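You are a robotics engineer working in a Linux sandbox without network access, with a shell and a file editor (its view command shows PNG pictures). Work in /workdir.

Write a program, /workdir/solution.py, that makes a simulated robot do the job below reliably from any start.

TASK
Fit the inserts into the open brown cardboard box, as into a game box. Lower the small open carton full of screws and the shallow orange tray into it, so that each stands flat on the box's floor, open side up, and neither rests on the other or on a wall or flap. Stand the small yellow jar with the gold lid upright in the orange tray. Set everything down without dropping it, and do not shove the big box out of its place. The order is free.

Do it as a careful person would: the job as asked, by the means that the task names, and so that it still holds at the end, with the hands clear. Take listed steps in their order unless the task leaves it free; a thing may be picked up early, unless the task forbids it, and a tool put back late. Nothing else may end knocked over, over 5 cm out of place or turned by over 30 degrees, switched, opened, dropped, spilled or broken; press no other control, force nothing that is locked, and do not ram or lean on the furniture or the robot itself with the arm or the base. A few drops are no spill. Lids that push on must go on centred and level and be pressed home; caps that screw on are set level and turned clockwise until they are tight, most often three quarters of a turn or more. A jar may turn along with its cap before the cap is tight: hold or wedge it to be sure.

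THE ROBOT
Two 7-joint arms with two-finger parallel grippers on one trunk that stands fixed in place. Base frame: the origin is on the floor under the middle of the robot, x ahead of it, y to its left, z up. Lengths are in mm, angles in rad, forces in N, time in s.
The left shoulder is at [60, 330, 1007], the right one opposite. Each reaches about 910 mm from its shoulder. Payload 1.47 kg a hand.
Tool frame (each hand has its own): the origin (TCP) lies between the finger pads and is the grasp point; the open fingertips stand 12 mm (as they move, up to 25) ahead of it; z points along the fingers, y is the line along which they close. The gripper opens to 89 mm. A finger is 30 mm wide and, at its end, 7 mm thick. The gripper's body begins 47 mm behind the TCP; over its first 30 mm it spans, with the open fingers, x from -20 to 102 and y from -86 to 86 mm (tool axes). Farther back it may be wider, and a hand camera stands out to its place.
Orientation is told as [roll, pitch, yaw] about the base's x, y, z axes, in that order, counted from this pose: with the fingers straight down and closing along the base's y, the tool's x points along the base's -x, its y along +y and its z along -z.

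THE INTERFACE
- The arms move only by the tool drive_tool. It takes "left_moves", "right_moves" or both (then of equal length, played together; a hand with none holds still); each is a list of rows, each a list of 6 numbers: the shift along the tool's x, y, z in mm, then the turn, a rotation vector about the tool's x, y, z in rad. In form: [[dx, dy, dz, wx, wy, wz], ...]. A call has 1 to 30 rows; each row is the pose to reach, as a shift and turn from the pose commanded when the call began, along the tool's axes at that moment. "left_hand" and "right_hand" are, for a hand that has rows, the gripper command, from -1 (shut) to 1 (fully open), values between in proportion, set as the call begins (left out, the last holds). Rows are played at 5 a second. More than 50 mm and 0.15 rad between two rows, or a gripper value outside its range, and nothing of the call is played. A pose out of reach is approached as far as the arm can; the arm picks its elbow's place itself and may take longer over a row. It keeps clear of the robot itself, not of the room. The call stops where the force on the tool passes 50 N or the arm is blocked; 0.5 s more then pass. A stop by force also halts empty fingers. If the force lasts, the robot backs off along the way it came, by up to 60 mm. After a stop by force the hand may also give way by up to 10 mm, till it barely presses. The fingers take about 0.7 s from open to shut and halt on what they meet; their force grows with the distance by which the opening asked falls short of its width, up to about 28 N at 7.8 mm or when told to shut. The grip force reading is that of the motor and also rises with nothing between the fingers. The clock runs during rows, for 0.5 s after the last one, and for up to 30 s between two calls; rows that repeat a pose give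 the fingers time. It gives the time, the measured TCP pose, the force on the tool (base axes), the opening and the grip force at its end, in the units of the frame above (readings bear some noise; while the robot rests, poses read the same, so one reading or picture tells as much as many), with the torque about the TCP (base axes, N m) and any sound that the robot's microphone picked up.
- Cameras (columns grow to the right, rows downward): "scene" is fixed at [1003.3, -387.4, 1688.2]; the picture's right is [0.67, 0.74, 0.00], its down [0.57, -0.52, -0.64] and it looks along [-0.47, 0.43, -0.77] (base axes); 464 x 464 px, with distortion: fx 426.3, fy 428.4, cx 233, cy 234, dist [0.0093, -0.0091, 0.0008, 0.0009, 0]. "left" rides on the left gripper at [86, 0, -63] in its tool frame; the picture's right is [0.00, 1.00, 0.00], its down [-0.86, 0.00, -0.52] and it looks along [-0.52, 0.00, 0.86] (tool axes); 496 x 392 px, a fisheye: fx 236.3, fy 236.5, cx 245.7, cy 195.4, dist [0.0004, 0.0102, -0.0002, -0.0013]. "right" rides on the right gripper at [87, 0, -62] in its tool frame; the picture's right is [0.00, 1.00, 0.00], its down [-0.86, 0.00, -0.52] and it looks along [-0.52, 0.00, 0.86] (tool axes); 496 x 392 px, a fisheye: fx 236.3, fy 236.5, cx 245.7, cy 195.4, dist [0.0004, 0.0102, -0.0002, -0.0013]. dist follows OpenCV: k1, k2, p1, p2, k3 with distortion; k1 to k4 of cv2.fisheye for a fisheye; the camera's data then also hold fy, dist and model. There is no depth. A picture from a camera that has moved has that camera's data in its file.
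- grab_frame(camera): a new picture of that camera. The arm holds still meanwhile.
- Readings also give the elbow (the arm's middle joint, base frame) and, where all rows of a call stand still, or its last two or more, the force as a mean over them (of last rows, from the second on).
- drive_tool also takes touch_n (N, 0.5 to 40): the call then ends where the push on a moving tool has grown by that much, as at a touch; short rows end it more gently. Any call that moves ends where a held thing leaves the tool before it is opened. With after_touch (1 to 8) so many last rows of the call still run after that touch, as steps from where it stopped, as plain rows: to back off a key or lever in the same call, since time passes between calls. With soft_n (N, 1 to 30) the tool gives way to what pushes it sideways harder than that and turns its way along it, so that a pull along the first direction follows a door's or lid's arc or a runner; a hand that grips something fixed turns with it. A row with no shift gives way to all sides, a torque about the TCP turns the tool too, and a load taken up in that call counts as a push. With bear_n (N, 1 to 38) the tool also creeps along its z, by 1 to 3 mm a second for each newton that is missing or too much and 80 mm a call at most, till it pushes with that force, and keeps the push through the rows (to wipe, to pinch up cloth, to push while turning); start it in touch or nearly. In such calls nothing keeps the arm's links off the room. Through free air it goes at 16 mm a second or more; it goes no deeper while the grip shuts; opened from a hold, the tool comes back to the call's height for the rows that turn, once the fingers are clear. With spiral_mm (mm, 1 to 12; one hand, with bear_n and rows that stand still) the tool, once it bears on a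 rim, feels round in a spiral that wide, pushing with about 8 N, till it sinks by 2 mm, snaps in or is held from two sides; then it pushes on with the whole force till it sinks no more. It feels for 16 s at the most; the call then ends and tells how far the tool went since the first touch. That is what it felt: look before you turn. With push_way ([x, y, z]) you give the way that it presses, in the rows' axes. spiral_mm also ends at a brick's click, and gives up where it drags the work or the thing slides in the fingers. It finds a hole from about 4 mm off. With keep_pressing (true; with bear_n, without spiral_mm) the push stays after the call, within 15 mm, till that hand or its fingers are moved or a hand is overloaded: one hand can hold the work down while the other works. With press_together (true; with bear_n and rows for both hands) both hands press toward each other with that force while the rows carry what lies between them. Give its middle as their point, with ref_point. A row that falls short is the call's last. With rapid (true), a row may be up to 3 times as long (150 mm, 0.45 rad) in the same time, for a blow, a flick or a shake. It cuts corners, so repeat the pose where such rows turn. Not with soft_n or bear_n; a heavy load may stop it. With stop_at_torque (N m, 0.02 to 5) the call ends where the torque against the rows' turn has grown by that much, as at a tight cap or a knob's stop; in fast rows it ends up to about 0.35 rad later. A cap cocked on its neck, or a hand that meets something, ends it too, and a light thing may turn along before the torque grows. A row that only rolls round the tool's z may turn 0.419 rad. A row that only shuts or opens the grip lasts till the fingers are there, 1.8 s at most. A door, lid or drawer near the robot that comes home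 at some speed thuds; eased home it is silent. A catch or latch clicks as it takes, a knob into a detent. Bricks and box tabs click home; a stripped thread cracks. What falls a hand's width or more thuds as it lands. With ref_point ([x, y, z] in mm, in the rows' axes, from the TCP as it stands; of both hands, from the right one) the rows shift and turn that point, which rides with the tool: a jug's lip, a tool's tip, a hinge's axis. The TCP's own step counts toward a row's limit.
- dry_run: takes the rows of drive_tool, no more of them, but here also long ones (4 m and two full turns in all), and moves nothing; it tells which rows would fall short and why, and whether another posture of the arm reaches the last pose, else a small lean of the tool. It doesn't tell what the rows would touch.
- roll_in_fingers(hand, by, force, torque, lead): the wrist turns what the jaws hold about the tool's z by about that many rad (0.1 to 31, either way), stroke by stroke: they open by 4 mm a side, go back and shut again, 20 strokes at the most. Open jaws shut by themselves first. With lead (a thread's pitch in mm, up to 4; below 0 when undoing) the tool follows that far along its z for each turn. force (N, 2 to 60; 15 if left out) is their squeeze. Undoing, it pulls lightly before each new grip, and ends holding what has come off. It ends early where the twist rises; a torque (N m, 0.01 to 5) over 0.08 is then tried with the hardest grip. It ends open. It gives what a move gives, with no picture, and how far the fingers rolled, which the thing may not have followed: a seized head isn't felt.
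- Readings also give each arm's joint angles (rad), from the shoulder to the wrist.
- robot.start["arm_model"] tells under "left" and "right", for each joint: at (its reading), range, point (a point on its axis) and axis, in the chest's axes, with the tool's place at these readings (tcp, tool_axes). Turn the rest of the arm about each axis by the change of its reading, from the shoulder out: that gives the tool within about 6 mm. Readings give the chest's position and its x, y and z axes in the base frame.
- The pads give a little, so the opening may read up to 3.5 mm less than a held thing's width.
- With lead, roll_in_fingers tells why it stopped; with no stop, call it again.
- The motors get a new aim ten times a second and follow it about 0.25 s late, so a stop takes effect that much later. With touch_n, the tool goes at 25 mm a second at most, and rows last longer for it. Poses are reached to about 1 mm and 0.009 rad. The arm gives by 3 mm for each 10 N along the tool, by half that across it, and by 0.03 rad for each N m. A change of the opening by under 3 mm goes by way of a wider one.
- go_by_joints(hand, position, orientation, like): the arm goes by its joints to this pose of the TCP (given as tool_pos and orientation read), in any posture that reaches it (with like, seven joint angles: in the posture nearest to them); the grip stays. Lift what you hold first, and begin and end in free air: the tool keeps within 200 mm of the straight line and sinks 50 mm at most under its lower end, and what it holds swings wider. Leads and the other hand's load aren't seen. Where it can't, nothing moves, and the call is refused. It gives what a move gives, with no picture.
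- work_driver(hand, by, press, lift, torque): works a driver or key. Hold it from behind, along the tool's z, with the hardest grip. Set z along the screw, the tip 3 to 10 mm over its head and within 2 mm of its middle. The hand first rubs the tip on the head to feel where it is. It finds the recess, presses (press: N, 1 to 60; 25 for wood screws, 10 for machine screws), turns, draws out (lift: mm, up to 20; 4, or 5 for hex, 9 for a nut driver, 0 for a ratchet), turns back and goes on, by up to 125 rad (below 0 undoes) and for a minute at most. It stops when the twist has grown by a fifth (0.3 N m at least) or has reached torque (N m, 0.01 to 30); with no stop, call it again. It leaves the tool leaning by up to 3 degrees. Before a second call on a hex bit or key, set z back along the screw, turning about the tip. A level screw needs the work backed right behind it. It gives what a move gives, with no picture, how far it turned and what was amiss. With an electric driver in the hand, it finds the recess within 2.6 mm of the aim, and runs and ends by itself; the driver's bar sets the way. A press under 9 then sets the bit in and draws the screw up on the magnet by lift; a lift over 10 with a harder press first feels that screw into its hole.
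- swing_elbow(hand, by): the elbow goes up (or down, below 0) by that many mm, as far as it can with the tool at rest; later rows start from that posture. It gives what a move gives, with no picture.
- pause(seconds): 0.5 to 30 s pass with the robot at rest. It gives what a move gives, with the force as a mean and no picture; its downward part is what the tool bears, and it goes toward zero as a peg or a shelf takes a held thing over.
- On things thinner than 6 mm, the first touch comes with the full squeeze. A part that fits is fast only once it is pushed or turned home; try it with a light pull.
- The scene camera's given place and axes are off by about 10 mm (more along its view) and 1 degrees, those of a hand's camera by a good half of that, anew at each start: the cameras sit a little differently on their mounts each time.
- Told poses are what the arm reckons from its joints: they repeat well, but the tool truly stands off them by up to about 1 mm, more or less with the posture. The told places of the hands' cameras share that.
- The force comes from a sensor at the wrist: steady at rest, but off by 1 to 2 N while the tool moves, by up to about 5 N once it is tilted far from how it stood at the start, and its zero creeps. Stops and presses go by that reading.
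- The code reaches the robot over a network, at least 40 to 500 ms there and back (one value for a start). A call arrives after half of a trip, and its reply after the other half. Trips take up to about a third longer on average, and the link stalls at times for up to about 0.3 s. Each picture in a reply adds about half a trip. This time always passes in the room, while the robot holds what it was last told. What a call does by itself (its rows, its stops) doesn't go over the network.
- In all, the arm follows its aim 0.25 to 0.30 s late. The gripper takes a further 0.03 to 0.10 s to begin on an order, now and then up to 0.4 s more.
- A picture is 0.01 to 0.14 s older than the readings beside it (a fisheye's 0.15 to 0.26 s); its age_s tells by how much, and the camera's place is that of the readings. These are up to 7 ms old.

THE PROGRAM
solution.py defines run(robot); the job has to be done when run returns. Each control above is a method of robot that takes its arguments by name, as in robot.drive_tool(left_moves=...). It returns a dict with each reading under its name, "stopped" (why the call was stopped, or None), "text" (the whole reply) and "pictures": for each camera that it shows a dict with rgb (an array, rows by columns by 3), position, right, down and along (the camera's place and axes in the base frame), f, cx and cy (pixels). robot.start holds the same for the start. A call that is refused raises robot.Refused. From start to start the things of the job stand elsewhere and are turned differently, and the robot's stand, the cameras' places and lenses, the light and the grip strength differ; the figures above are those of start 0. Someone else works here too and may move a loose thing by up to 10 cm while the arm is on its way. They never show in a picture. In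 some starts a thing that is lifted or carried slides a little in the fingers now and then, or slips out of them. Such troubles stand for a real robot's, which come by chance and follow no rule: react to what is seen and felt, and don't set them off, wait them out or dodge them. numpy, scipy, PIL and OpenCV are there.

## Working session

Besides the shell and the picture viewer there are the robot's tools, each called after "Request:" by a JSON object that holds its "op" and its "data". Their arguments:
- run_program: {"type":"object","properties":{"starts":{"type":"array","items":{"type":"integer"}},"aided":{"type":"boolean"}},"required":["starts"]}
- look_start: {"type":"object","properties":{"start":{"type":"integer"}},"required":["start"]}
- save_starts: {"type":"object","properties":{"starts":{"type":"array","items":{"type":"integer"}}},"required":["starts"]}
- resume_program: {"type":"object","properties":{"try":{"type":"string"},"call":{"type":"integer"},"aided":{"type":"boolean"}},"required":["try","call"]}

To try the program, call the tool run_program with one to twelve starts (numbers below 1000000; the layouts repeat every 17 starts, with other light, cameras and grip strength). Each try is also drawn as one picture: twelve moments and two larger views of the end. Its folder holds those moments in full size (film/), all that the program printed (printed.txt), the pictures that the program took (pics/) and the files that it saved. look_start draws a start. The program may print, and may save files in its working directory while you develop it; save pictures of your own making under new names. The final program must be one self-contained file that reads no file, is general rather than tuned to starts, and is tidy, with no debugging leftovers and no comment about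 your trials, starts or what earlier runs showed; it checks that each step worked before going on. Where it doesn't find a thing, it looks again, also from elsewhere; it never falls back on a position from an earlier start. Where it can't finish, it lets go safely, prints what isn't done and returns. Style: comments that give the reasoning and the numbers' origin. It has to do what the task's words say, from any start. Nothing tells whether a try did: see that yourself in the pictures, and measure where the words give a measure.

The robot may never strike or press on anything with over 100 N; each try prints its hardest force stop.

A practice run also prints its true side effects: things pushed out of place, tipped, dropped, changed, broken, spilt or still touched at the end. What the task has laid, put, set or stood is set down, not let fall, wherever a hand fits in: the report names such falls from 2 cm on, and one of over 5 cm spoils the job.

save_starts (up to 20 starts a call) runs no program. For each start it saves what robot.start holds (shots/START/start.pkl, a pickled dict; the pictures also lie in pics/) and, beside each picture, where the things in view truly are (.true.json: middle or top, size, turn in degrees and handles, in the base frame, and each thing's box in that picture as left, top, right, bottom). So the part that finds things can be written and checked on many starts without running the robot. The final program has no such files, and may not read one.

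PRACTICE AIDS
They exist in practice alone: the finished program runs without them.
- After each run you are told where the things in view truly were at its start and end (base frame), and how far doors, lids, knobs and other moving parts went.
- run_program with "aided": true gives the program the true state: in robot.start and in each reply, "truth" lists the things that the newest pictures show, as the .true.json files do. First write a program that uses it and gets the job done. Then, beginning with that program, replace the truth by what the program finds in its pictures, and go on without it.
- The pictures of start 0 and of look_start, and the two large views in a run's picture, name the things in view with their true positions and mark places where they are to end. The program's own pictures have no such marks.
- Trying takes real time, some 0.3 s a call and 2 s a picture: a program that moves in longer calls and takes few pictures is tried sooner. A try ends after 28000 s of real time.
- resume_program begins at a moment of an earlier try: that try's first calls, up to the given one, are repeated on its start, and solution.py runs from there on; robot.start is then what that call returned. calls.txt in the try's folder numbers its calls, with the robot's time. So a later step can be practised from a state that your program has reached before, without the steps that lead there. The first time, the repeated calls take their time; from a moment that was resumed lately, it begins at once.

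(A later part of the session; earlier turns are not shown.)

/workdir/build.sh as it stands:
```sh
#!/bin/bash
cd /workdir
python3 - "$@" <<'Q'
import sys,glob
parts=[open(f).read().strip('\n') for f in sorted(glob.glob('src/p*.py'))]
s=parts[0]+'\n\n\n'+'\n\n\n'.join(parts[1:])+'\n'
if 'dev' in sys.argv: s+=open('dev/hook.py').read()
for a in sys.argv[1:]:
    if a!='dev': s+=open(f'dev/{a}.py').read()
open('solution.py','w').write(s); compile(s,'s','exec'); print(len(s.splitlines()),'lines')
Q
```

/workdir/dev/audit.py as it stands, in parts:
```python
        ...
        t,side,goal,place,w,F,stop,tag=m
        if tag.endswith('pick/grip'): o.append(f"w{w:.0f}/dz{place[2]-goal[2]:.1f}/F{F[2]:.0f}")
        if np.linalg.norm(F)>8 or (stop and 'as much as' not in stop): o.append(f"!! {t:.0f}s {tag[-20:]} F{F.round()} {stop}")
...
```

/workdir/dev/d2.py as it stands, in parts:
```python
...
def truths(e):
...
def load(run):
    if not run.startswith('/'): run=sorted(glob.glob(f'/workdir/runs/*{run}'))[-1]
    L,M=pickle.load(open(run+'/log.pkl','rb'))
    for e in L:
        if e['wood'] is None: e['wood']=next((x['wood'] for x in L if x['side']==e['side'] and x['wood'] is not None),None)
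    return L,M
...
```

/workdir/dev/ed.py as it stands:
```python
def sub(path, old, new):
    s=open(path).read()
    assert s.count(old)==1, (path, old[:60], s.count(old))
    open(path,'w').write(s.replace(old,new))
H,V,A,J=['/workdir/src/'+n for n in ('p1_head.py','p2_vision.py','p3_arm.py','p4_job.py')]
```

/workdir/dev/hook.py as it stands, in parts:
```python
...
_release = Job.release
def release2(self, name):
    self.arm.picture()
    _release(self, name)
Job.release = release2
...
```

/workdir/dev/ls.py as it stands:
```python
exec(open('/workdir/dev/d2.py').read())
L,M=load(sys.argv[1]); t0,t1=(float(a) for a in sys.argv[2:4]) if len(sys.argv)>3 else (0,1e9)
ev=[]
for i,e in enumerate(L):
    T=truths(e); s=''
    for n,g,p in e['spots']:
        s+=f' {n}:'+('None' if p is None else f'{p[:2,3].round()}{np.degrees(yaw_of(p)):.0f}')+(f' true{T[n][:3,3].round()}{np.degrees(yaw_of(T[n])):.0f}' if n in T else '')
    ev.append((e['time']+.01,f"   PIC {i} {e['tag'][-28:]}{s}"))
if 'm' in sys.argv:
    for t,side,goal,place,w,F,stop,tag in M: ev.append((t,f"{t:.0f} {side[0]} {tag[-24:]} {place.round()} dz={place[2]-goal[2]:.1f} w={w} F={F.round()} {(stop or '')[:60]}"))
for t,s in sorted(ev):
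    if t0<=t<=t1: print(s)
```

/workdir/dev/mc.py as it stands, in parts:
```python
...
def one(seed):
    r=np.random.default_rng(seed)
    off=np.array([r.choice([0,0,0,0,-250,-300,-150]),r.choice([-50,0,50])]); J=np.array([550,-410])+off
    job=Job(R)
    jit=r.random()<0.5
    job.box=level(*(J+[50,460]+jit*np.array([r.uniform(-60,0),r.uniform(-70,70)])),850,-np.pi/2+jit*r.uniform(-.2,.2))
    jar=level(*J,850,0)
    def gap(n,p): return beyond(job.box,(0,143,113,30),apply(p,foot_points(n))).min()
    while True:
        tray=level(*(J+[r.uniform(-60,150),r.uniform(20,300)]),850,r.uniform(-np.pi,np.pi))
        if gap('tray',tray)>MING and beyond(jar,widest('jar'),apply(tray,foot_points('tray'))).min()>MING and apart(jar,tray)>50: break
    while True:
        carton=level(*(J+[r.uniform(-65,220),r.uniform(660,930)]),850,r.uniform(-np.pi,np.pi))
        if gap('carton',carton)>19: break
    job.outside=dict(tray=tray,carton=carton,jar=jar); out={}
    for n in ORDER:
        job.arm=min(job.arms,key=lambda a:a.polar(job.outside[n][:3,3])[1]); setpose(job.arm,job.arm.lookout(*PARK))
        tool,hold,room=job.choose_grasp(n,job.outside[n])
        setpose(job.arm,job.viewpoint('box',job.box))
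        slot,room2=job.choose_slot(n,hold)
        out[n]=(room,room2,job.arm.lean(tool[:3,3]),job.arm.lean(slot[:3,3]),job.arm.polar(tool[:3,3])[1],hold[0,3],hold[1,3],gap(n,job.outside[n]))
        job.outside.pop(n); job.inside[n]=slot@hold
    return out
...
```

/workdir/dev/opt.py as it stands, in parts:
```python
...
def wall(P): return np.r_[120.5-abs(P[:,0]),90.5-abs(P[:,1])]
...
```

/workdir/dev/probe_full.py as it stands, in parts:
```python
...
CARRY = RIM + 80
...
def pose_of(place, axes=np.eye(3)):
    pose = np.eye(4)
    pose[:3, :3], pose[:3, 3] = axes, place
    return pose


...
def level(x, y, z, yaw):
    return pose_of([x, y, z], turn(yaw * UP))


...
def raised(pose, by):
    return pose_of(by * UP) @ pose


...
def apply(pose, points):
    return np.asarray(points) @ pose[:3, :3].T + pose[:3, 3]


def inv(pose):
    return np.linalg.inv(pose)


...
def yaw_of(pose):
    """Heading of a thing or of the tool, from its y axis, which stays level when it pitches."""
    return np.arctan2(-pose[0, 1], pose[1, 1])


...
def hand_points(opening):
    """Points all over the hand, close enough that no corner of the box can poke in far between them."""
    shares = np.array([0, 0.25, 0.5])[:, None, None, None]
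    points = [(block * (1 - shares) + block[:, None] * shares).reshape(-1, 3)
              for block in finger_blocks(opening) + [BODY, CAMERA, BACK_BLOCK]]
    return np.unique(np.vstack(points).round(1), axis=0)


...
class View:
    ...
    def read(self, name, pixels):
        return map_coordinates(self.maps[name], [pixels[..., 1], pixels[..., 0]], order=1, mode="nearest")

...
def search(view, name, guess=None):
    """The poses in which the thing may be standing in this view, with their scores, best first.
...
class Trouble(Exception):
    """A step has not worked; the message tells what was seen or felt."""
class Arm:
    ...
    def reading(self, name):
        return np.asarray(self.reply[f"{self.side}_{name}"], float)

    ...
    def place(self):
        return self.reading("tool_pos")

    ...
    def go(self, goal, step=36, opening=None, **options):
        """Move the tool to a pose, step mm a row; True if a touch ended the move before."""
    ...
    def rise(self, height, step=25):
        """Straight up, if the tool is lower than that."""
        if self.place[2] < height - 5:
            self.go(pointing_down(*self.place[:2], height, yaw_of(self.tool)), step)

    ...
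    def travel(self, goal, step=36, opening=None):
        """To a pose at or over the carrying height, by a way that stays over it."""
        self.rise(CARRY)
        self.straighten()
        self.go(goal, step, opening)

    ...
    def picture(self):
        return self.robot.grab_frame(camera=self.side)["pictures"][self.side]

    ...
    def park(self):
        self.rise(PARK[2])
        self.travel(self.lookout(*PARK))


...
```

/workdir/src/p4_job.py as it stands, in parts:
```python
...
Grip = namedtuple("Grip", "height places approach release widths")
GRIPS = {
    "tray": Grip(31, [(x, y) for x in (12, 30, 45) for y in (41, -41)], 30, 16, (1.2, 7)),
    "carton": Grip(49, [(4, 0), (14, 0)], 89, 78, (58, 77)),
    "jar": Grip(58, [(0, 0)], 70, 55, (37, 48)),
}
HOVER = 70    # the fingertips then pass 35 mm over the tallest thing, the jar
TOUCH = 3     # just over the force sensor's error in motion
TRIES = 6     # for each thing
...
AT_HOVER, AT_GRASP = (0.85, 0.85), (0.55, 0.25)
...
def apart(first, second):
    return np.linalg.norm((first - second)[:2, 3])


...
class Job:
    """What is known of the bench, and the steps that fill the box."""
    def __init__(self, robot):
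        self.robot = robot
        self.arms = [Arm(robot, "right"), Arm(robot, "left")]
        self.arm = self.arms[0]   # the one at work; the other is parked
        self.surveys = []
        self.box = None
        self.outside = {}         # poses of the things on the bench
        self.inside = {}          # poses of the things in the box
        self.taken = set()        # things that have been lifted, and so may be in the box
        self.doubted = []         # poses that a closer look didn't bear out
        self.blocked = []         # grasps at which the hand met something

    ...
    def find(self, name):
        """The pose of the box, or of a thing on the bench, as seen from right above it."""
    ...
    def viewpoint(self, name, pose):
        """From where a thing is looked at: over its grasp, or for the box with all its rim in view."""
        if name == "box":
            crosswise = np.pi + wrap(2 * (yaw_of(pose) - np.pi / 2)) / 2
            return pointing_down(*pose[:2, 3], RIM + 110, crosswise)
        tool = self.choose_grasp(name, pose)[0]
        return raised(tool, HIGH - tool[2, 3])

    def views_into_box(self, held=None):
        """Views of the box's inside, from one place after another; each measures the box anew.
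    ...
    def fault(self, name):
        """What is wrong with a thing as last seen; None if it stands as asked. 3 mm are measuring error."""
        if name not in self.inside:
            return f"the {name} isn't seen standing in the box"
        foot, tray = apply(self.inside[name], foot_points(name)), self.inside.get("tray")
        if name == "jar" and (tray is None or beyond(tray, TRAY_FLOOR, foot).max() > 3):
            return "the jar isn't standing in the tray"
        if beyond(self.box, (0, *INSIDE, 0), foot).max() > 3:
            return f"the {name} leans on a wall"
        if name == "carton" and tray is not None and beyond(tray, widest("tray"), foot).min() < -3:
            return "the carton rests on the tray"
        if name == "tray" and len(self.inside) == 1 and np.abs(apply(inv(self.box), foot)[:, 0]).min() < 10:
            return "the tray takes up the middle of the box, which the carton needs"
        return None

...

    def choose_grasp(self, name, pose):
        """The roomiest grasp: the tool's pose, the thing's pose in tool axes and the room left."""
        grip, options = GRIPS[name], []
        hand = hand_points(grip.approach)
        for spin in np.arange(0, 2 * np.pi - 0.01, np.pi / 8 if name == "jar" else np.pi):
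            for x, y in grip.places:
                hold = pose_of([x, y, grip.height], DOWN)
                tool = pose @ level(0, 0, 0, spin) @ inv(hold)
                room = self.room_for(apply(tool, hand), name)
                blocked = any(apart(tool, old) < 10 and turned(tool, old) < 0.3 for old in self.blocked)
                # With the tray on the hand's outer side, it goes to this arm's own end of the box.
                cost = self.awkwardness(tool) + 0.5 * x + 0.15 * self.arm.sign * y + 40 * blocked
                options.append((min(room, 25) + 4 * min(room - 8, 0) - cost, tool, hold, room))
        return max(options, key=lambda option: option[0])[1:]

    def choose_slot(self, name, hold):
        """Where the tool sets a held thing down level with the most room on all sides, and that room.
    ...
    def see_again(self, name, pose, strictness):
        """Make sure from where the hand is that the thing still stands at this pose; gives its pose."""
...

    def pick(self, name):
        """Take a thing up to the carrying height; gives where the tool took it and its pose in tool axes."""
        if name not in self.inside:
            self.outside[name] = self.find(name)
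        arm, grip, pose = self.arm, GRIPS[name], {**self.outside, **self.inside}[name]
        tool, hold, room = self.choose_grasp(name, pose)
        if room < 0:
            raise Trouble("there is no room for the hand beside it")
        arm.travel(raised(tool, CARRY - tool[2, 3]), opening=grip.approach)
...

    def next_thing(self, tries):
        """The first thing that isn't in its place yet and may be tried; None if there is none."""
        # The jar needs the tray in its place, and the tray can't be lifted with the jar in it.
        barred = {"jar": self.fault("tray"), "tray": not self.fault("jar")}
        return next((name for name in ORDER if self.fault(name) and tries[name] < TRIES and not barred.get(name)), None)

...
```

View /workdir/dev/v.png

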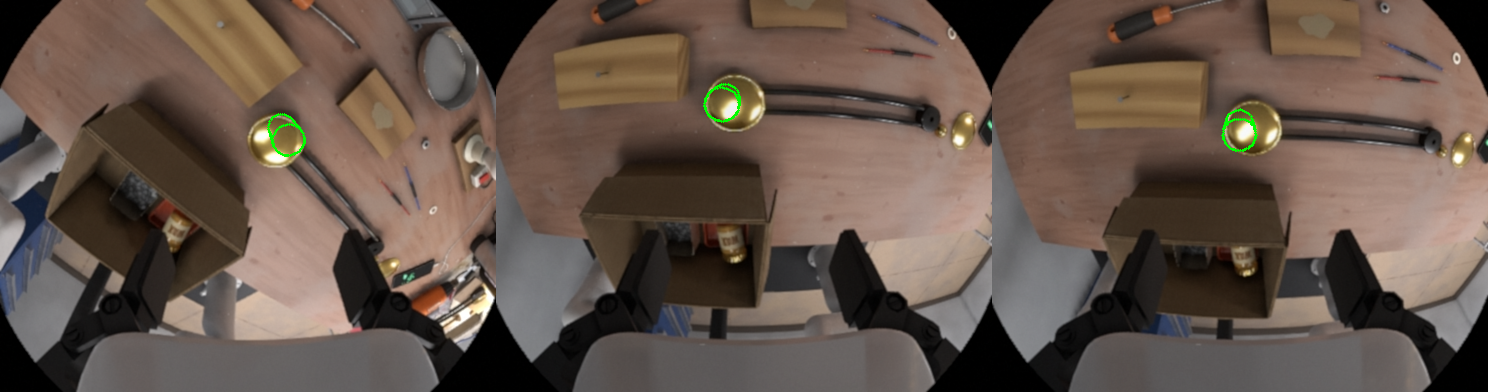

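```bash
cd /workdir && python3 - <<'P'
exec(open('/workdir/dev/ed.py').read())
sub(J,'''    "jar": Grip(58, [(0, 0)], 70, 55, (37, 48)),
}
''','''    "jar": Grip(58, [(0, 0)], 70, 55, (37, 48)),
}
CARTON_WALL = Grip(61, [(0, 33), (0, -33)], 30, 16, (0.5, 9))   # a pinch of the 15 mm that stand over the screws
''')
sub(J,'''        self.taken = set()        # things that have been lifted, and so may be in the box
''','''        self.taken = set()        # things that have been gripped, and so may be in the box
        self.unsettled = set()    # those of them that the hand hasn't set down since
''')
sub(J,'tool = self.choose_grasp(name, pose)[0]','tool = self.choose_grasp(name, pose, GRIPS[name])[0]')
sub(J,'''        if name == "tray" and len(self.inside) == 1 and np.abs(apply(inv(self.box), foot)[:, 0]).min() < 10:
            return "the tray takes up the middle of the box, which the carton needs"
''','''        if name in self.unsettled:
            return f"the {name} fell into the box and hasn't been set down"
''')
sub(J,'''    def choose_grasp(self, name, pose):
        """The roomiest grasp: the tool's pose, the thing's pose in tool axes and the room left."""
        grip, options = GRIPS[name], []
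        hand = hand_points(grip.approach)
''','''    def choose_grasp(self, name, pose, grip):
        """The roomiest grasp: the tool's pose, the thing's pose in tool axes and the room left."""
        hand, options = hand_points(grip.approach), []
''')
s=open(J).read()
a=s.index('    def pick('); b=s.index('    def next_thing(')
s=s[:a]+'''    def take_hold(self, name, grip):
        """Shut the fingers on a thing; gives the tool's pose and the thing's pose in tool axes."""
        arm, pose = self.arm, {**self.outside, **self.inside}[name]
        tool, hold, room = self.choose_grasp(name, pose, grip)
        if room < 0:
            raise Trouble("there is no room for the hand beside it")
        arm.travel(raised(tool, CARRY - tool[2, 3]), opening=grip.approach)
        arm.go(raised(tool, HOVER), 20, touch_n=TOUCH)
        seen = self.see_again(name, pose, AT_HOVER)
        if name == "jar":   # it is round, so its heading means nothing
            seen = level(*seen[:3, 3], yaw_of(pose))
        tool = seen @ inv(pose) @ tool
        touched = arm.go(raised(tool, HOVER - 5), touch_n=TOUCH) or arm.go(tool, 10, touch_n=TOUCH)
        self.see_again(name, seen, AT_GRASP)   # it may have been moved even now
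        if touched and arm.place[2] > tool[2, 3] + 3:
            self.blocked.append(tool)
            raise Trouble("the hand met something on its way down")
        try:
            arm.grip(0)
            if not grip.widths[0] < arm.width < grip.widths[1]:
                raise Trouble("the fingers didn't shut on it as they should")
        except Trouble:
            arm.grip(grip.approach)   # what is badly held is let go before the hand rises
            raise
        arm.least_width = grip.widths[0]
        self.taken.add(name)
        self.unsettled.add(name)
        self.inside.pop(name, None)
        return tool, hold

    def lower(self, tool):
        """Lower the held thing to this pose of the tool; gives how far over it a touch was felt, or None."""
        arm = self.arm
        arm.travel(raised(tool, CARRY - tool[2, 3]), 25)
        # The last 15 mm go slowly, since the arm stops a quarter of a second late.
        if arm.go(raised(tool, 15), 10, touch_n=TOUCH) or arm.go(raised(tool, -10), 2, touch_n=TOUCH):
            return arm.place[2] - tool[2, 3]
        return None

    def release(self, name, grip):
        self.arm.grip(grip.release)
        self.unsettled.discard(name)
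        self.arm.rise(CARRY, 15)

    def free_carton(self):
        """If the open hand can't get round the carton, draw it along the bench into the open by one wall."""
        pose = self.outside["carton"]
        room = self.choose_grasp("carton", pose, GRIPS["carton"])[2]
        if room < 5 or any(apart(pose, tool) < 25 for tool in self.blocked):
            tool, hold = self.take_hold("carton", CARTON_WALL)
            try:   # the open hand stands out 51 mm from the carton's wall
                self.arm.go(tool @ pose_of([0, -51 * np.sign(hold[1, 3]), 0]), 5)
            finally:
                self.release("carton", CARTON_WALL)
            self.outside["carton"] = self.find("carton")

    def put_in(self, name, hold):
        """Set the held thing down in its place in the box."""
        for _ in range(3):
            next(self.views_into_box((name, hold)))
            tool, room = self.choose_slot(name, hold)
            if room < 2:
                raise Trouble("there is no room for it in the box")
            early = self.lower(tool)
            # A thing that has slid in the fingers lands a little early; on the tray's rim it would be 19 mm.
            if early is not None and early < 14:
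                self.outside.pop(name, None)
                self.inside[name] = tool @ hold
                self.release(name, GRIPS[name])
                return
        raise Trouble("it doesn't go in as it is held")

    def insert(self, name):
        """Bring one thing into its place in the box, or else back to where it was."""
        if name not in self.inside:
            self.outside[name] = self.find(name)
            if name == "carton":
                self.free_carton()
        origin, hold = self.take_hold(name, GRIPS[name])
        try:
            self.arm.go(raised(origin, 20), 8)   # gently, while the fingers take up the weight
            self.put_in(name, hold)
        finally:
            if self.arm.holding:
                self.lower(origin)
                self.release(name, GRIPS[name])

'''+s[b:]
open(J,'w').write(s)
sub('/workdir/dev/hook.py','''def release2(self, name):
    self.arm.picture()
    _release(self, name)''','''def release2(self, name, grip):
    self.arm.picture()
    _release(self, name, grip)''')
sub('/workdir/dev/audit.py',"tag.endswith('pick/grip')","tag.endswith(('pick/grip','take_hold/grip'))")
sub('/workdir/dev/mc.py',"job.choose_grasp(n,job.outside[n])","job.choose_grasp(n,job.outside[n],GRIPS[n])")
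P
cat > dev/cramp.py <<'P'

# DEV: first bring the carton close to the box, then do the job
import os, re
NUM = int(re.search(r"start(\d+)", os.getcwd()).group(1))
_survey = Job.survey
def survey2(self):
    _survey(self)
    r = np.random.default_rng(NUM)
    self.outside["carton"] = self.find("carton")
    origin, hold = self.take_hold("carton", GRIPS["carton"])
    self.arm.go(raised(origin, 20), 8)
    end = np.sign(np.sin(yaw_of(self.box)))
    goal = self.box @ level(end * (143 + 34 + 60), r.uniform(-20, 30) * -end, 0, np.pi / 2 + r.uniform(-.15, .15))
    tool = min((goal @ level(0, 0, 0, a) @ inv(hold) for a in (0, np.pi)), key=self.awkwardness)
    self.lower(tool); self.release("carton", GRIPS["carton"])
    self.outside["carton"] = tool @ hold
    self.outside["carton"] = self.find("carton")
    tool, hold = self.take_hold("carton", CARTON_WALL)
    print("wall width", self.arm.width, self.arm.reading("wrist_force"))
    self.arm.go(tool @ pose_of([0, r.uniform(30, 48) * np.sign(hold[1, 3]), 0]), 5)
    self.release("carton", CARTON_WALL)
    self.taken.clear(); self.surveys.clear(); self.outside.clear()
    print("rearranged at", self.arm.reply["time"])
    self.arm.park(); self.arm = self.arms[0]
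    _survey(self)
Job.survey = survey2
P
./build.sh dev cramp
```

```text
1214 lines
```

Request:
{"op": "run_program", "data": {"starts": [136,138,140,141], "aided": true}}

```text
start 136: the program ran to its end; ended at 365 s after 147 calls; force stops 0; side effects: none; picture: runs/019_start136/film.png
truly, at the start (base frame, mm): box of wood screws middle [675.0, 423.0, 876.0], turned -135.0 degrees; carton top [546.0, 71.0, 856.0], turned 85.0 degrees; orange sponge dish middle [605.0, -302.0, 861.0], turned 170.0 degrees; small wax jar middle [550.0, -410.0, 885.0], turned -90.0 degrees; orange sponge dish top [605.0, -302.0, 853.0], turned 170.0 degrees; open cardboard box middle [549.0, 73.0, 930.0], turned 85.0 degrees; wax jar lid middle [550.0, -410.0, 918.0], turned -90.0 degrees; lamp arm middle [758.0, -183.0, 862.0], turned -89.0 degrees; brass hub cover middle [755.0, -10.0, 877.0], turned -89.0 degrees; knurled brass nut middle [740.0, -420.0, 859.0], turned -90.0 degrees
truly, at the end (base frame, mm): box of wood screws middle [526.0, 99.0, 882.0], turned 175.0 degrees; carton top [546.0, 71.0, 856.0], turned 85.0 degrees; orange sponge dish middle [528.0, 7.0, 867.0], turned 175.0 degrees; small wax jar middle [543.0, 15.0, 895.0], turned -5.0 degrees; orange sponge dish top [528.0, 7.0, 859.0], turned 175.0 degrees
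truly, parts that move: nail slides from 0 (shut) to 26 (open) mm: 0 at the start, 0 to 0 on the way, 0 at the end; red wire's sleeve slides from -45 (shut) to 45 (open) mm: 0 at the start, 0 to 0 on the way, 0 at the end; blue wire's sleeve slides from -45 (shut) to 45 (open) mm: 0 at the start, 0 to 0 on the way, 0 at the end
wall width 2.7 [ 1.1 -0.3  0.2]
rearranged at 119.1
Done: carton and tray stand in the box, the jar in the tray.

start 138: the program ran to its end; ended at 386 s after 162 calls; force stops 0; side effects: none; picture: runs/019_start138/film.png
truly, at the start (base frame, mm): box of wood screws middle [465.0, 442.0, 876.0], turned -89.0 degrees; carton top [300.0, 50.0, 856.0], turned -90.0 degrees; orange sponge dish middle [254.0, -216.0, 861.0], turned 150.0 degrees; small wax jar middle [250.0, -410.0, 885.0], turned -90.0 degrees; orange sponge dish top [254.0, -216.0, 853.0], turned 150.0 degrees; open cardboard box middle [297.0, 48.0, 930.0], turned -90.0 degrees; nail middle [520.0, 160.0, 932.0], slid to 0.0 (shut 0.0, open 26.0); lamp arm middle [458.0, -183.0, 862.0], turned -89.0 degrees; solid wire splice middle [566.0, -290.0, 854.0], turned -82.0 degrees; red wire's sleeve middle [566.0, -290.0, 854.0], slid to 0.0 (shut -45.0, open 45.0); pine block middle [520.0, 160.0, 885.0], turned -94.0 degrees; brass hub cover middle [455.0, -10.0, 877.0], turned -89.0 degrees; knurled brass nut middle [440.0, -420.0, 859.0], turned -90.0 degrees; solid wire splice middle [611.0, -300.0, 854.0], turned -95.0 degrees; blue wire's sleeve middle [611.0, -300.0, 854.0], slid to 0.0 (shut -45.0, open 45.0); wax jar lid middle [250.0, -410.0, 918.0], turned -90.0 degrees
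truly, at the end (base frame, mm): box of wood screws middle [279.0, 75.0, 882.0], turned -180.0 degrees; carton top [300.0, 50.0, 856.0], turned -90.0 degrees; orange sponge dish middle [285.0, -15.0, 867.0], turned 0.0 degrees; small wax jar middle [300.0, -9.0, 895.0], turned 0.0 degrees; orange sponge dish top [285.0, -15.0, 859.0], turned 0.0 degrees; knurled brass nut middle [440.0, -420.0, 859.0], turned -90.0 degrees; brass hub cover middle [450.0, -505.0, 856.0], turned -90.0 degrees; phone middle [510.0, -628.0, 854.0], turned -115.0 degrees; red wire's sleeve middle [566.0, -290.0, 854.0], slid to 0.0 (shut -45.0, open 45.0); solid wire splice middle [566.0, -290.0, 854.0], turned -82.0 degrees; washer middle [640.0, -410.0, 851.0], turned -90.0 degrees; nail middle [520.0, 160.0, 932.0], slid to 0.0 (shut 0.0, open 26.0); blue wire's sleeve middle [611.0, -300.0, 854.0], slid to 0.0 (shut -45.0, open 45.0); solid wire splice middle [611.0, -300.0, 854.0], turned -95.0 degrees; charging plug middle [591.0, -666.0, 855.0], turned -115.0 degrees; lamp arm middle [458.0, -183.0, 862.0], turned -89.0 degrees
truly, parts that move: nail slides from 0 (shut) to 26 (open) mm: 0 at the start, 0 to 0 on the way, 0 at the end; red wire's sleeve slides from -45 (shut) to 45 (open) mm: 0 at the start, 0 to 0 on the way, 0 at the end; blue wire's sleeve slides from -45 (shut) to 45 (open) mm: 0 at the start, 0 to 0 on the way, 0 at the end
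wall width 3.0 [ 1.2  0.3 -0.3]
rearranged at 122.3
Done: carton and tray stand in the box, the jar in the tray.

start 140: the program ran to its end; ended at 427 s after 174 calls; force stops 0; side effects: none; picture: runs/019_start140/film.png
truly, at the start (base frame, mm): box of wood screws middle [683.0, 556.0, 876.0], turned -171.0 degrees; orange sponge dish middle [592.0, -235.0, 861.0], turned 153.0 degrees; small wax jar middle [550.0, -360.0, 885.0], turned -90.0 degrees; orange sponge dish top [592.0, -235.0, 853.0], turned 153.0 degrees; open cardboard box middle [597.0, 98.0, 930.0], turned -90.0 degrees; wax jar lid middle [550.0, -360.0, 918.0], turned -90.0 degrees
truly, at the end (base frame, mm): box of wood screws middle [577.0, 125.0, 882.0], turned -180.0 degrees; carton top [600.0, 100.0, 856.0], turned -90.0 degrees; orange sponge dish middle [585.0, 35.0, 867.0], turned -180.0 degrees; small wax jar middle [601.0, 43.0, 895.0], turned -22.0 degrees; orange sponge dish top [585.0, 35.0, 859.0], turned -180.0 degrees
truly, parts that move: nail slides from 0 (shut) to 26 (open) mm: 0 at the start, 0 to 0 on the way, 0 at the end; red wire's sleeve slides from -45 (shut) to 45 (open) mm: 0 at the start, 0 to 0 on the way, 0 at the end; blue wire's sleeve slides from -45 (shut) to 45 (open) mm: 0 at the start, 0 to 0 on the way, 0 at the end
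wall width 2.8 [-0.1 -0.6 -0.4]
rearranged at 127.0
tray: it has been moved
Done: carton and tray stand in the box, the jar in the tray.

start 141: the program ran to its end; ended at 371 s after 156 calls; force stops 0; side effects: none; picture: runs/019_start141/film.png
truly, at the start (base frame, mm): box of wood screws middle [589.0, 298.0, 876.0], turned -132.0 degrees; carton top [600.0, 50.0, 856.0], turned -90.0 degrees; orange sponge dish middle [642.0, -257.0, 861.0], turned -81.0 degrees; small wax jar middle [550.0, -410.0, 885.0], turned -90.0 degrees; orange sponge dish top [642.0, -257.0, 853.0], turned -81.0 degrees; wax jar lid middle [550.0, -410.0, 918.0], turned -90.0 degrees; open cardboard box middle [597.0, 48.0, 930.0], turned -90.0 degrees
truly, at the end (base frame, mm): box of wood screws middle [578.0, 77.0, 882.0], turned 180.0 degrees; carton top [600.0, 50.0, 856.0], turned -90.0 degrees; orange sponge dish middle [585.0, -14.0, 867.0], turned -180.0 degrees; small wax jar middle [601.0, -7.0, 895.0], turned 0.0 degrees; orange sponge dish top [585.0, -14.0, 859.0], turned -180.0 degrees
truly, parts that move: nail slides from 0 (shut) to 26 (open) mm: 0 at the start, 0 to 0 on the way, 0 at the end; red wire's sleeve slides from -45 (shut) to 45 (open) mm: 0 at the start, 0 to 0 on the way, 0 at the end; blue wire's sleeve slides from -45 (shut) to 45 (open) mm: 0 at the start, 0 to 0 on the way, 0 at the end
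wall width 2.9 [-1.5  0.8  2.4]
rearranged at 116.1
Done: carton and tray stand in the box, the jar in the tray.
```

```bash
cd /workdir && python3 dev/audit.py 019 | cut -c1-330; python3 - <<'P'
exec(open('/workdir/dev/d2.py').read())
for run in sorted(glob.glob('/workdir/runs/019_*')):
    L,M=load(run); o=[]
    for i,e in enumerate(L):
        T=truths(e)
        for n,g,p in e['spots']:
            if n=='carton' and e['time']>100 and 'inspect' not in e['tag']:
                o.append(f"{e['tag'].split('/')[-3][:9]}:z{e['tool'][2,3]:.0f} y{T[n][1,3]:.0f} t{T['carton_tilt']} "+('None' if p is None else f"e{apart(p,T[n]):.0f}"))
    print(run[-3:],*o,sep=' | ')
P
```

```text
start136 w67/dz-0.1/F1 w3/dz0.2/F0 w3/dz0.2/F0 w3/dz0.1/F0 w67/dz0.3/F1 w44/dz0.5/F0 | rel c z850 t0 gap-199/-156 t z850 t0 gap-176/-296 t z857 t1 gap7/13 t z856 t0 gap-227/13 c z856 t1 gap9/13 j z860 t0 gap11/43
start138 w67/dz0.2/F1 w3/dz0.1/F-0 w3/dz0.1/F0 w3/dz0.1/F0 w67/dz0.3/F1 w44/dz-0.8/F-0 | rel c z850 t0 gap-199/-155 t z850 t0 gap-169/-210 t z856 t0 gap9/13 t z856 t0 gap-221/13 c z856 t0 gap9/14 j z860 t0 gap9/40
start140 w67/dz0.1/F0 w3/dz0.2/F-0 w3/dz0.3/F0 w3/dz0.2/F1 w67/dz0.2/F2 w44/dz0.2/F0 | rel c z850 t0 gap-199/-151 t z850 t0 gap-165/-277 t z856 t0 gap9/13 t z856 t0 gap-218/13 c z856 t0 gap8/13 j z860 t0 gap10/42
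start141 w67/dz0.2/F1 w3/dz0.2/F2 w3/dz0.3/F0 w3/dz-0.1/F-0 w67/dz0.3/F3 w44/dz0.3/F-0 | rel c z850 t0 gap-198/-156 t z850 t0 gap-178/-252 t z856 t0 gap7/14 t z856 t0 gap-230/14 c z856 t0 gap9/14 j z860 t0 gap10/42
136 | take_hold:z981 y309 t0 e2 | take_hold:z910 y309 t0 e1 | insert:z1150 y278 t0 e1 | take_hold:z982 y278 t0 e1 | take_hold:z911 y278 t0 e1 | free_cart:z1149 y328 t0 e2 | free_cart:z1150 y328 t0 e2 | take_hold:z968 y328 t0 e1 | take_hold:z900 y328 t0 e1
138 | take_hold:z981 y288 t0 e1 | take_hold:z911 y288 t0 e1 | insert:z1150 y249 t0 e0 | take_hold:z981 y249 t0 e0 | take_hold:z911 y249 t0 e0 | free_cart:z1150 y301 t0 e1 | free_cart:z1150 y301 t0 e0 | take_hold:z968 y301 t0 e1 | take_hold:z899 y301 t0 e1
140 | take_hold:z981 y336 t0 e1 | take_hold:z911 y336 t0 e1 | insert:z1150 y294 t0 e2 | take_hold:z981 y294 t0 e2 | take_hold:z911 y294 t0 e1 | free_cart:z1150 y347 t0 e0 | free_cart:z1150 y347 t0 e1 | take_hold:z969 y347 t0 e1 | take_hold:z899 y347 t0 e1
141 | take_hold:z911 y287 t0 e1 | insert:z1150 y258 t0 e2 | take_hold:z981 y258 t0 e1 | take_hold:z912 y258 t0 e1 | free_cart:z1150 y309 t0 e1 | free_cart:z1150 y309 t0 e1 | take_hold:z969 y309 t0 e1 | take_hold:z899 y309 t0 e1
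```

```bash
cd /workdir && ./build.sh dev drop
```

```text
1221 lines
```

Request:
{"op": "run_program", "data": {"starts": [150,151,152,153,154,163], "aided": true}}

```text
start 150: the program ran to its end; ended at 256 s after 109 calls; force stops 0; side effects: soap tray was dropped, not set down; picture: runs/020_start150/film.png
truly, at the start (base frame, mm): box of wood screws middle [663.0, 433.0, 876.0], turned 87.0 degrees; orange sponge dish middle [556.0, -293.0, 861.0], turned 138.0 degrees; small wax jar middle [550.0, -410.0, 885.0], turned -90.0 degrees; orange sponge dish top [556.0, -293.0, 853.0], turned 138.0 degrees; open cardboard box middle [559.0, 110.0, 930.0], turned -93.0 degrees; wax jar lid middle [550.0, -410.0, 918.0], turned -90.0 degrees
truly, at the end (base frame, mm): box of wood screws middle [543.0, 140.0, 882.0], turned 177.0 degrees; carton top [562.0, 112.0, 856.0], turned -93.0 degrees; orange sponge dish middle [545.0, 51.0, 867.0], turned 177.0 degrees; small wax jar middle [550.0, -410.0, 885.0], turned -90.0 degrees; orange sponge dish top [545.0, 51.0, 859.0], turned 177.0 degrees; wax jar lid middle [550.0, -410.0, 918.0], turned -90.0 degrees
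truly, parts that move: nail slides from 0 (shut) to 26 (open) mm: 0 at the start, 0 to 0 on the way, 0 at the end; red wire's sleeve slides from -45 (shut) to 45 (open) mm: 0 at the start, 0 to 0 on the way, 0 at the end; blue wire's sleeve slides from -45 (shut) to 45 (open) mm: 0 at the start, 0 to 0 on the way, 0 at the end
INJECT ('tray', 'inbox') /workdir/runs/020_start150
tray: it has been moved
tray: it slipped out of the fingers
tray: it isn't seen where it was
tray: it isn't seen where it was
tray: it isn't seen where it was
tray: it isn't seen where it was
Not done: the tray fell into the box and hasn't been set down; the jar isn't seen standing in the box

start 151: the program ran to its end; ended at 264 s after 114 calls; force stops 0; side effects: screw box was dropped, not set down; box of wood screws was let fall 6 cm into its place; picture: runs/020_start151/film.png
truly, at the start (base frame, mm): box of wood screws middle [646.0, 285.0, 876.0], turned 110.0 degrees; carton top [580.0, 23.0, 856.0], turned -92.0 degrees; orange sponge dish middle [653.0, -293.0, 861.0], turned 95.0 degrees; small wax jar middle [550.0, -410.0, 885.0], turned -90.0 degrees; orange sponge dish top [653.0, -293.0, 853.0], turned 95.0 degrees; wax jar lid middle [550.0, -410.0, 918.0], turned -90.0 degrees; open cardboard box middle [577.0, 21.0, 930.0], turned -92.0 degrees
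truly, at the end (base frame, mm): box of wood screws middle [561.0, 48.0, 882.0], turned 179.0 degrees; carton top [580.0, 22.0, 856.0], turned -92.0 degrees; orange sponge dish middle [563.0, -42.0, 867.0], turned -2.0 degrees; small wax jar middle [580.0, -36.0, 895.0], turned -2.0 degrees; orange sponge dish top [563.0, -42.0, 859.0], turned -2.0 degrees
truly, parts that move: nail slides from 0 (shut) to 26 (open) mm: 0 at the start, 0 to 0 on the way, 0 at the end; red wire's sleeve slides from -45 (shut) to 45 (open) mm: 0 at the start, 0 to 0 on the way, 0 at the end; blue wire's sleeve slides from -45 (shut) to 45 (open) mm: 0 at the start, 0 to 0 on the way, 0 at the end
INJECT ('carton', 'inbox') /workdir/runs/020_start151
carton: it slipped out of the fingers
Done: carton and tray stand in the box, the jar in the tray.

start 152: the program ran to its end; ended at 870 s after 391 calls; force stops 0; side effects: wax jar tipped; picture: runs/020_start152/film.png
truly, at the start (base frame, mm): box of wood screws middle [753.0, 380.0, 876.0], turned -142.0 degrees; carton top [600.0, 0.0, 856.0], turned -90.0 degrees; orange sponge dish middle [550.0, -227.0, 861.0], turned -153.0 degrees; small wax jar middle [550.0, -460.0, 885.0], turned -90.0 degrees; orange sponge dish top [550.0, -227.0, 853.0], turned -153.0 degrees; wax jar lid middle [550.0, -460.0, 918.0], turned -90.0 degrees; open cardboard box middle [597.0, -2.0, 930.0], turned -90.0 degrees
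truly, at the end (base frame, mm): box of wood screws middle [576.0, -23.0, 882.0], turned -180.0 degrees; carton top [600.0, 0.0, 856.0], turned -90.0 degrees; orange sponge dish middle [586.0, 66.0, 867.0], turned -180.0 degrees; small wax jar middle [553.0, 71.0, 890.0], turned 125.0 degrees; orange sponge dish top [586.0, 66.0, 859.0], turned -180.0 degrees
truly, parts that move: nail slides from 0 (shut) to 26 (open) mm: 0 at the start, 0 to 0 on the way, 0 at the end; red wire's sleeve slides from -45 (shut) to 45 (open) mm: 0 at the start, 0 to 0 on the way, 0 at the end; blue wire's sleeve slides from -45 (shut) to 45 (open) mm: 0 at the start, 0 to 0 on the way, 0 at the end; top right small parts cabinet drawer slides from 0 (shut) to 109 (open) mm: 0 at the start, 0 to 0 on the way, 0 at the end; top left small parts cabinet drawer slides from 0 (shut) to 109 (open) mm: 0 at the start, 0 to 0 on the way, 0 at the end; top middle small parts cabinet drawer slides from 0 (shut) to 109 (open) mm: 0 at the start, 0 to 0 on the way, 0 at the end; middle left small parts cabinet drawer slides from 0 (shut) to 109 (open) mm: 0 at the start, 0 to 0 on the way, 0 at the end; middle middle small parts cabinet drawer slides from 0 (shut) to 109 (open) mm: 0 at the start, 0 to 0 on the way, 0 at the end
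INJECT ('jar', 'inbox') /workdir/runs/020_start152
jar: it slipped out of the fingers
jar: the jar is nowhere to be seen
jar: the jar is nowhere to be seen
jar: the jar is nowhere to be seen
jar: the jar is nowhere to be seen
jar: the jar is nowhere to be seen
Not done: the jar isn't seen standing in the box

start 153: the program ran to its end; ended at 254 s after 104 calls; force stops 0; side effects: soap tray was dropped, not set down; picture: runs/020_start153/film.png
truly, at the start (base frame, mm): box of wood screws middle [675.0, 423.0, 876.0], turned -135.0 degrees; carton top [546.0, 71.0, 856.0], turned 85.0 degrees; orange sponge dish middle [605.0, -302.0, 861.0], turned 170.0 degrees; small wax jar middle [550.0, -410.0, 885.0], turned -90.0 degrees; orange sponge dish top [605.0, -302.0, 853.0], turned 170.0 degrees; open cardboard box middle [549.0, 73.0, 930.0], turned 85.0 degrees; wax jar lid middle [550.0, -410.0, 918.0], turned -90.0 degrees
truly, at the end (base frame, mm): box of wood screws middle [527.0, 103.0, 882.0], turned 174.0 degrees; carton top [546.0, 71.0, 856.0], turned 85.0 degrees; orange sponge dish middle [526.0, 16.0, 867.0], turned 175.0 degrees; small wax jar middle [550.0, -410.0, 885.0], turned -90.0 degrees; orange sponge dish top [526.0, 16.0, 859.0], turned 175.0 degrees; wax jar lid middle [550.0, -410.0, 918.0], turned -90.0 degrees
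truly, parts that move: nail slides from 0 (shut) to 26 (open) mm: 0 at the start, 0 to 0 on the way, 0 at the end; red wire's sleeve slides from -45 (shut) to 45 (open) mm: 0 at the start, 0 to 0 on the way, 0 at the end; blue wire's sleeve slides from -45 (shut) to 45 (open) mm: 0 at the start, 0 to 0 on the way, 0 at the end
INJECT ('tray', 'overbox') /workdir/runs/020_start153
tray: it has been moved
tray: it slipped out of the fingers
tray: it isn't seen where it was
tray: it isn't seen where it was
tray: it isn't seen where it was
tray: it isn't seen where it was
Not done: the tray fell into the box and hasn't been set down; the jar isn't seen standing in the box

start 154: the program ran to its end; ended at 265 s after 108 calls; force stops 0; side effects: screw box was dropped, not set down; box of wood screws was let fall 18 cm into its place; picture: runs/020_start154/film.png
truly, at the start (base frame, mm): box of wood screws middle [707.0, 536.0, 876.0], turned -23.0 degrees; carton top [551.0, 109.0, 856.0], turned 99.0 degrees; orange sponge dish middle [521.0, -222.0, 861.0], turned 35.0 degrees; small wax jar middle [550.0, -360.0, 885.0], turned -90.0 degrees; orange sponge dish top [521.0, -222.0, 853.0], turned 35.0 degrees; open cardboard box middle [553.0, 111.0, 930.0], turned 99.0 degrees; wax jar lid middle [550.0, -360.0, 918.0], turned -90.0 degrees
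truly, at the end (base frame, mm): box of wood screws middle [523.0, 130.0, 882.0], turned 9.0 degrees; carton top [551.0, 109.0, 856.0], turned 99.0 degrees; orange sponge dish middle [546.0, 43.0, 867.0], turned 9.0 degrees; small wax jar middle [561.0, 53.0, 895.0], turned -13.0 degrees; orange sponge dish top [546.0, 43.0, 859.0], turned 9.0 degrees
truly, parts that move: red wire's sleeve slides from -45 (shut) to 45 (open) mm: 0 at the start, 0 to 0 on the way, 0 at the end; blue wire's sleeve slides from -45 (shut) to 45 (open) mm: 0 at the start, 0 to 0 on the way, 0 at the end; nail slides from 0 (shut) to 26 (open) mm: 0 at the start, 0 to 0 on the way, 0 at the end
INJECT ('carton', 'overbox') /workdir/runs/020_start154
carton: it slipped out of the fingers
Done: carton and tray stand in the box, the jar in the tray.

start 163: the program ran to its end; ended at 245 s after 106 calls; force stops 0; side effects: screw box was dropped, not set down; box of wood screws was let fall 7 cm into its place; picture: runs/020_start163/film.png
truly, at the start (base frame, mm): box of wood screws middle [731.0, 426.0, 876.0], turned -110.0 degrees; carton top [600.0, 0.0, 856.0], turned -90.0 degrees; orange sponge dish middle [554.0, -374.0, 861.0], turned 175.0 degrees; small wax jar middle [550.0, -460.0, 885.0], turned -90.0 degrees; orange sponge dish top [554.0, -374.0, 853.0], turned 175.0 degrees; open cardboard box middle [597.0, -2.0, 930.0], turned -90.0 degrees; wax jar lid middle [550.0, -460.0, 918.0], turned -90.0 degrees
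truly, at the end (base frame, mm): box of wood screws middle [581.0, 25.0, 882.0], turned -180.0 degrees; carton top [600.0, -1.0, 856.0], turned -90.0 degrees; orange sponge dish middle [581.0, -64.0, 867.0], turned 180.0 degrees; small wax jar middle [598.0, -57.0, 895.0], turned 0.0 degrees; orange sponge dish top [581.0, -64.0, 859.0], turned 180.0 degrees
truly, parts that move: nail slides from 0 (shut) to 26 (open) mm: 0 at the start, 0 to 0 on the way, 0 at the end; red wire's sleeve slides from -45 (shut) to 45 (open) mm: 0 at the start, 0 to 0 on the way, 0 at the end; blue wire's sleeve slides from -45 (shut) to 45 (open) mm: 0 at the start, 0 to 0 on the way, 0 at the end
INJECT ('carton', 'inbox') /workdir/runs/020_start163
carton: it slipped out of the fingers
Done: carton and tray stand in the box, the jar in the tray.
```

```bash
cd /workdir && python3 dev/ls.py 020_start151 150 205 m | cut -c1-170;  python3 dev/ls.py 020_start150 100 135 | cut -c1-170
```

```text
150 l put_in2/put_in/lower2 [558.  47. 976.] dz=0.7 w=0.0 F=[ 0. -0. -0.] 
151 l put_in2/put_in/lower2 [558.  47. 976.] dz=0.0 w=0.0 F=[ 0. -0. -0.] 
154 l rise/go [ 558.   47. 1090.] dz=-0.4 w=0.0 F=[ 0.  0. -0.] 
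156 l views_into_box/travel/go [ 585.   22. 1120.] dz=0.1 w=88.8 F=[-0.  0. -0.] 
   PIC 15 inspect/views_into_box/look carton:[563.  45.]-1 true[564.  47. 856.]179 tray:[566. -42.]178 true[563. -42. 856.]-2
159 l sert/take_hold/travel/go [ 560.   44. 1090.] dz=0.3 w=88.8 F=[ 0.  0. -0.] 
165 l insert/take_hold/go [558.  46. 975.] dz=0.3 w=88.8 F=[-0. -0.  0.] 
   PIC 16 ert/take_hold/see_again/look carton:[562.  46.]-1 true[564.  47. 856.]179
167 l insert/take_hold/go [558.  46. 970.] dz=0.0 w=88.8 F=[-0. -0. -0.] 
170 l insert/take_hold/go [558.  46. 904.] dz=-0.5 w=88.8 F=[ 0.  0. -0.] 
   PIC 17 ert/take_hold/see_again/look carton:[561.  46.]0 true[564.  47. 856.]179
173 l insert/take_hold/grip [558.  46. 905.] dz=0.4 w=67.2 F=[-0.  0. -0.] 
175 l insert/go [559.  46. 924.] dz=-0.9 w=67.2 F=[ 0.  0. -6.] 
177 l _into_box/travel/rise/go [ 558.   46. 1091.] dz=1.0 w=67.2 F=[ 0.  0. -5.] 
178 l views_into_box/travel/go [ 582.   22. 1094.] dz=-1.2 w=67.2 F=[ 0. -0. -6.] 
   PIC 18 2/put_in/views_into_box/look
180 l lower2/lower/travel/go [ 554.   48. 1091.] dz=0.8 w=67.2 F=[ 0.  0. -6.] 
188 l put_in/lower2/lower/go [555.  48. 920.] dz=-0.4 w=67.2 F=[ 0.  0. -5.] 
191 l put_in/lower2/lower/go [556.  48. 905.] dz=9.8 w=67.2 F=[ 0. -0. -6.] stopped in row 10 (left hand): the force on the tool changed
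   PIC 19 sert/put_in2/put_in/release2
193 l in/release2/release/grip [556.  48. 905.] dz=0.0 w=77.5 F=[ 0. -0. -0.] 
196 l release2/release/rise/go [ 554.   48. 1090.] dz=0.1 w=77.5 F=[-0.  0. -0.] 
198 l views_into_box/travel/go [ 581.   21. 1120.] dz=-0.1 w=88.8 F=[-0.  0. -0.] 
   PIC 20 inspect/views_into_box/look carton:[560.  47.]179 true[561.  48. 856.]179 tray:[565. -42.]178 true[563. -42. 856.]-2
200 l use/park/rise/go [ 581.   22. 1151.] dz=0.6 w=88.8 F=[-0.  0.  0.] 
204 l use/park/travel/go [ 381.  470. 1150.] dz=-0.2 w=88.8 F=[-0. -0. -0.] 
   PIC 11 2/put_in/views_into_box/look
   PIC 12 inspect/views_into_box/look tray:[549.  50.]176 true[545.  51. 856.]177
   PIC 13 ert/take_hold/see_again/look tray:[547.  51.]176 true[545.  51. 856.]177
   PIC 14 ert/take_hold/see_again/look tray:None true[545.  51. 856.]177
   PIC 15 inspect/views_into_box/look tray:[548.  50.]176 true[545.  51. 856.]177
```

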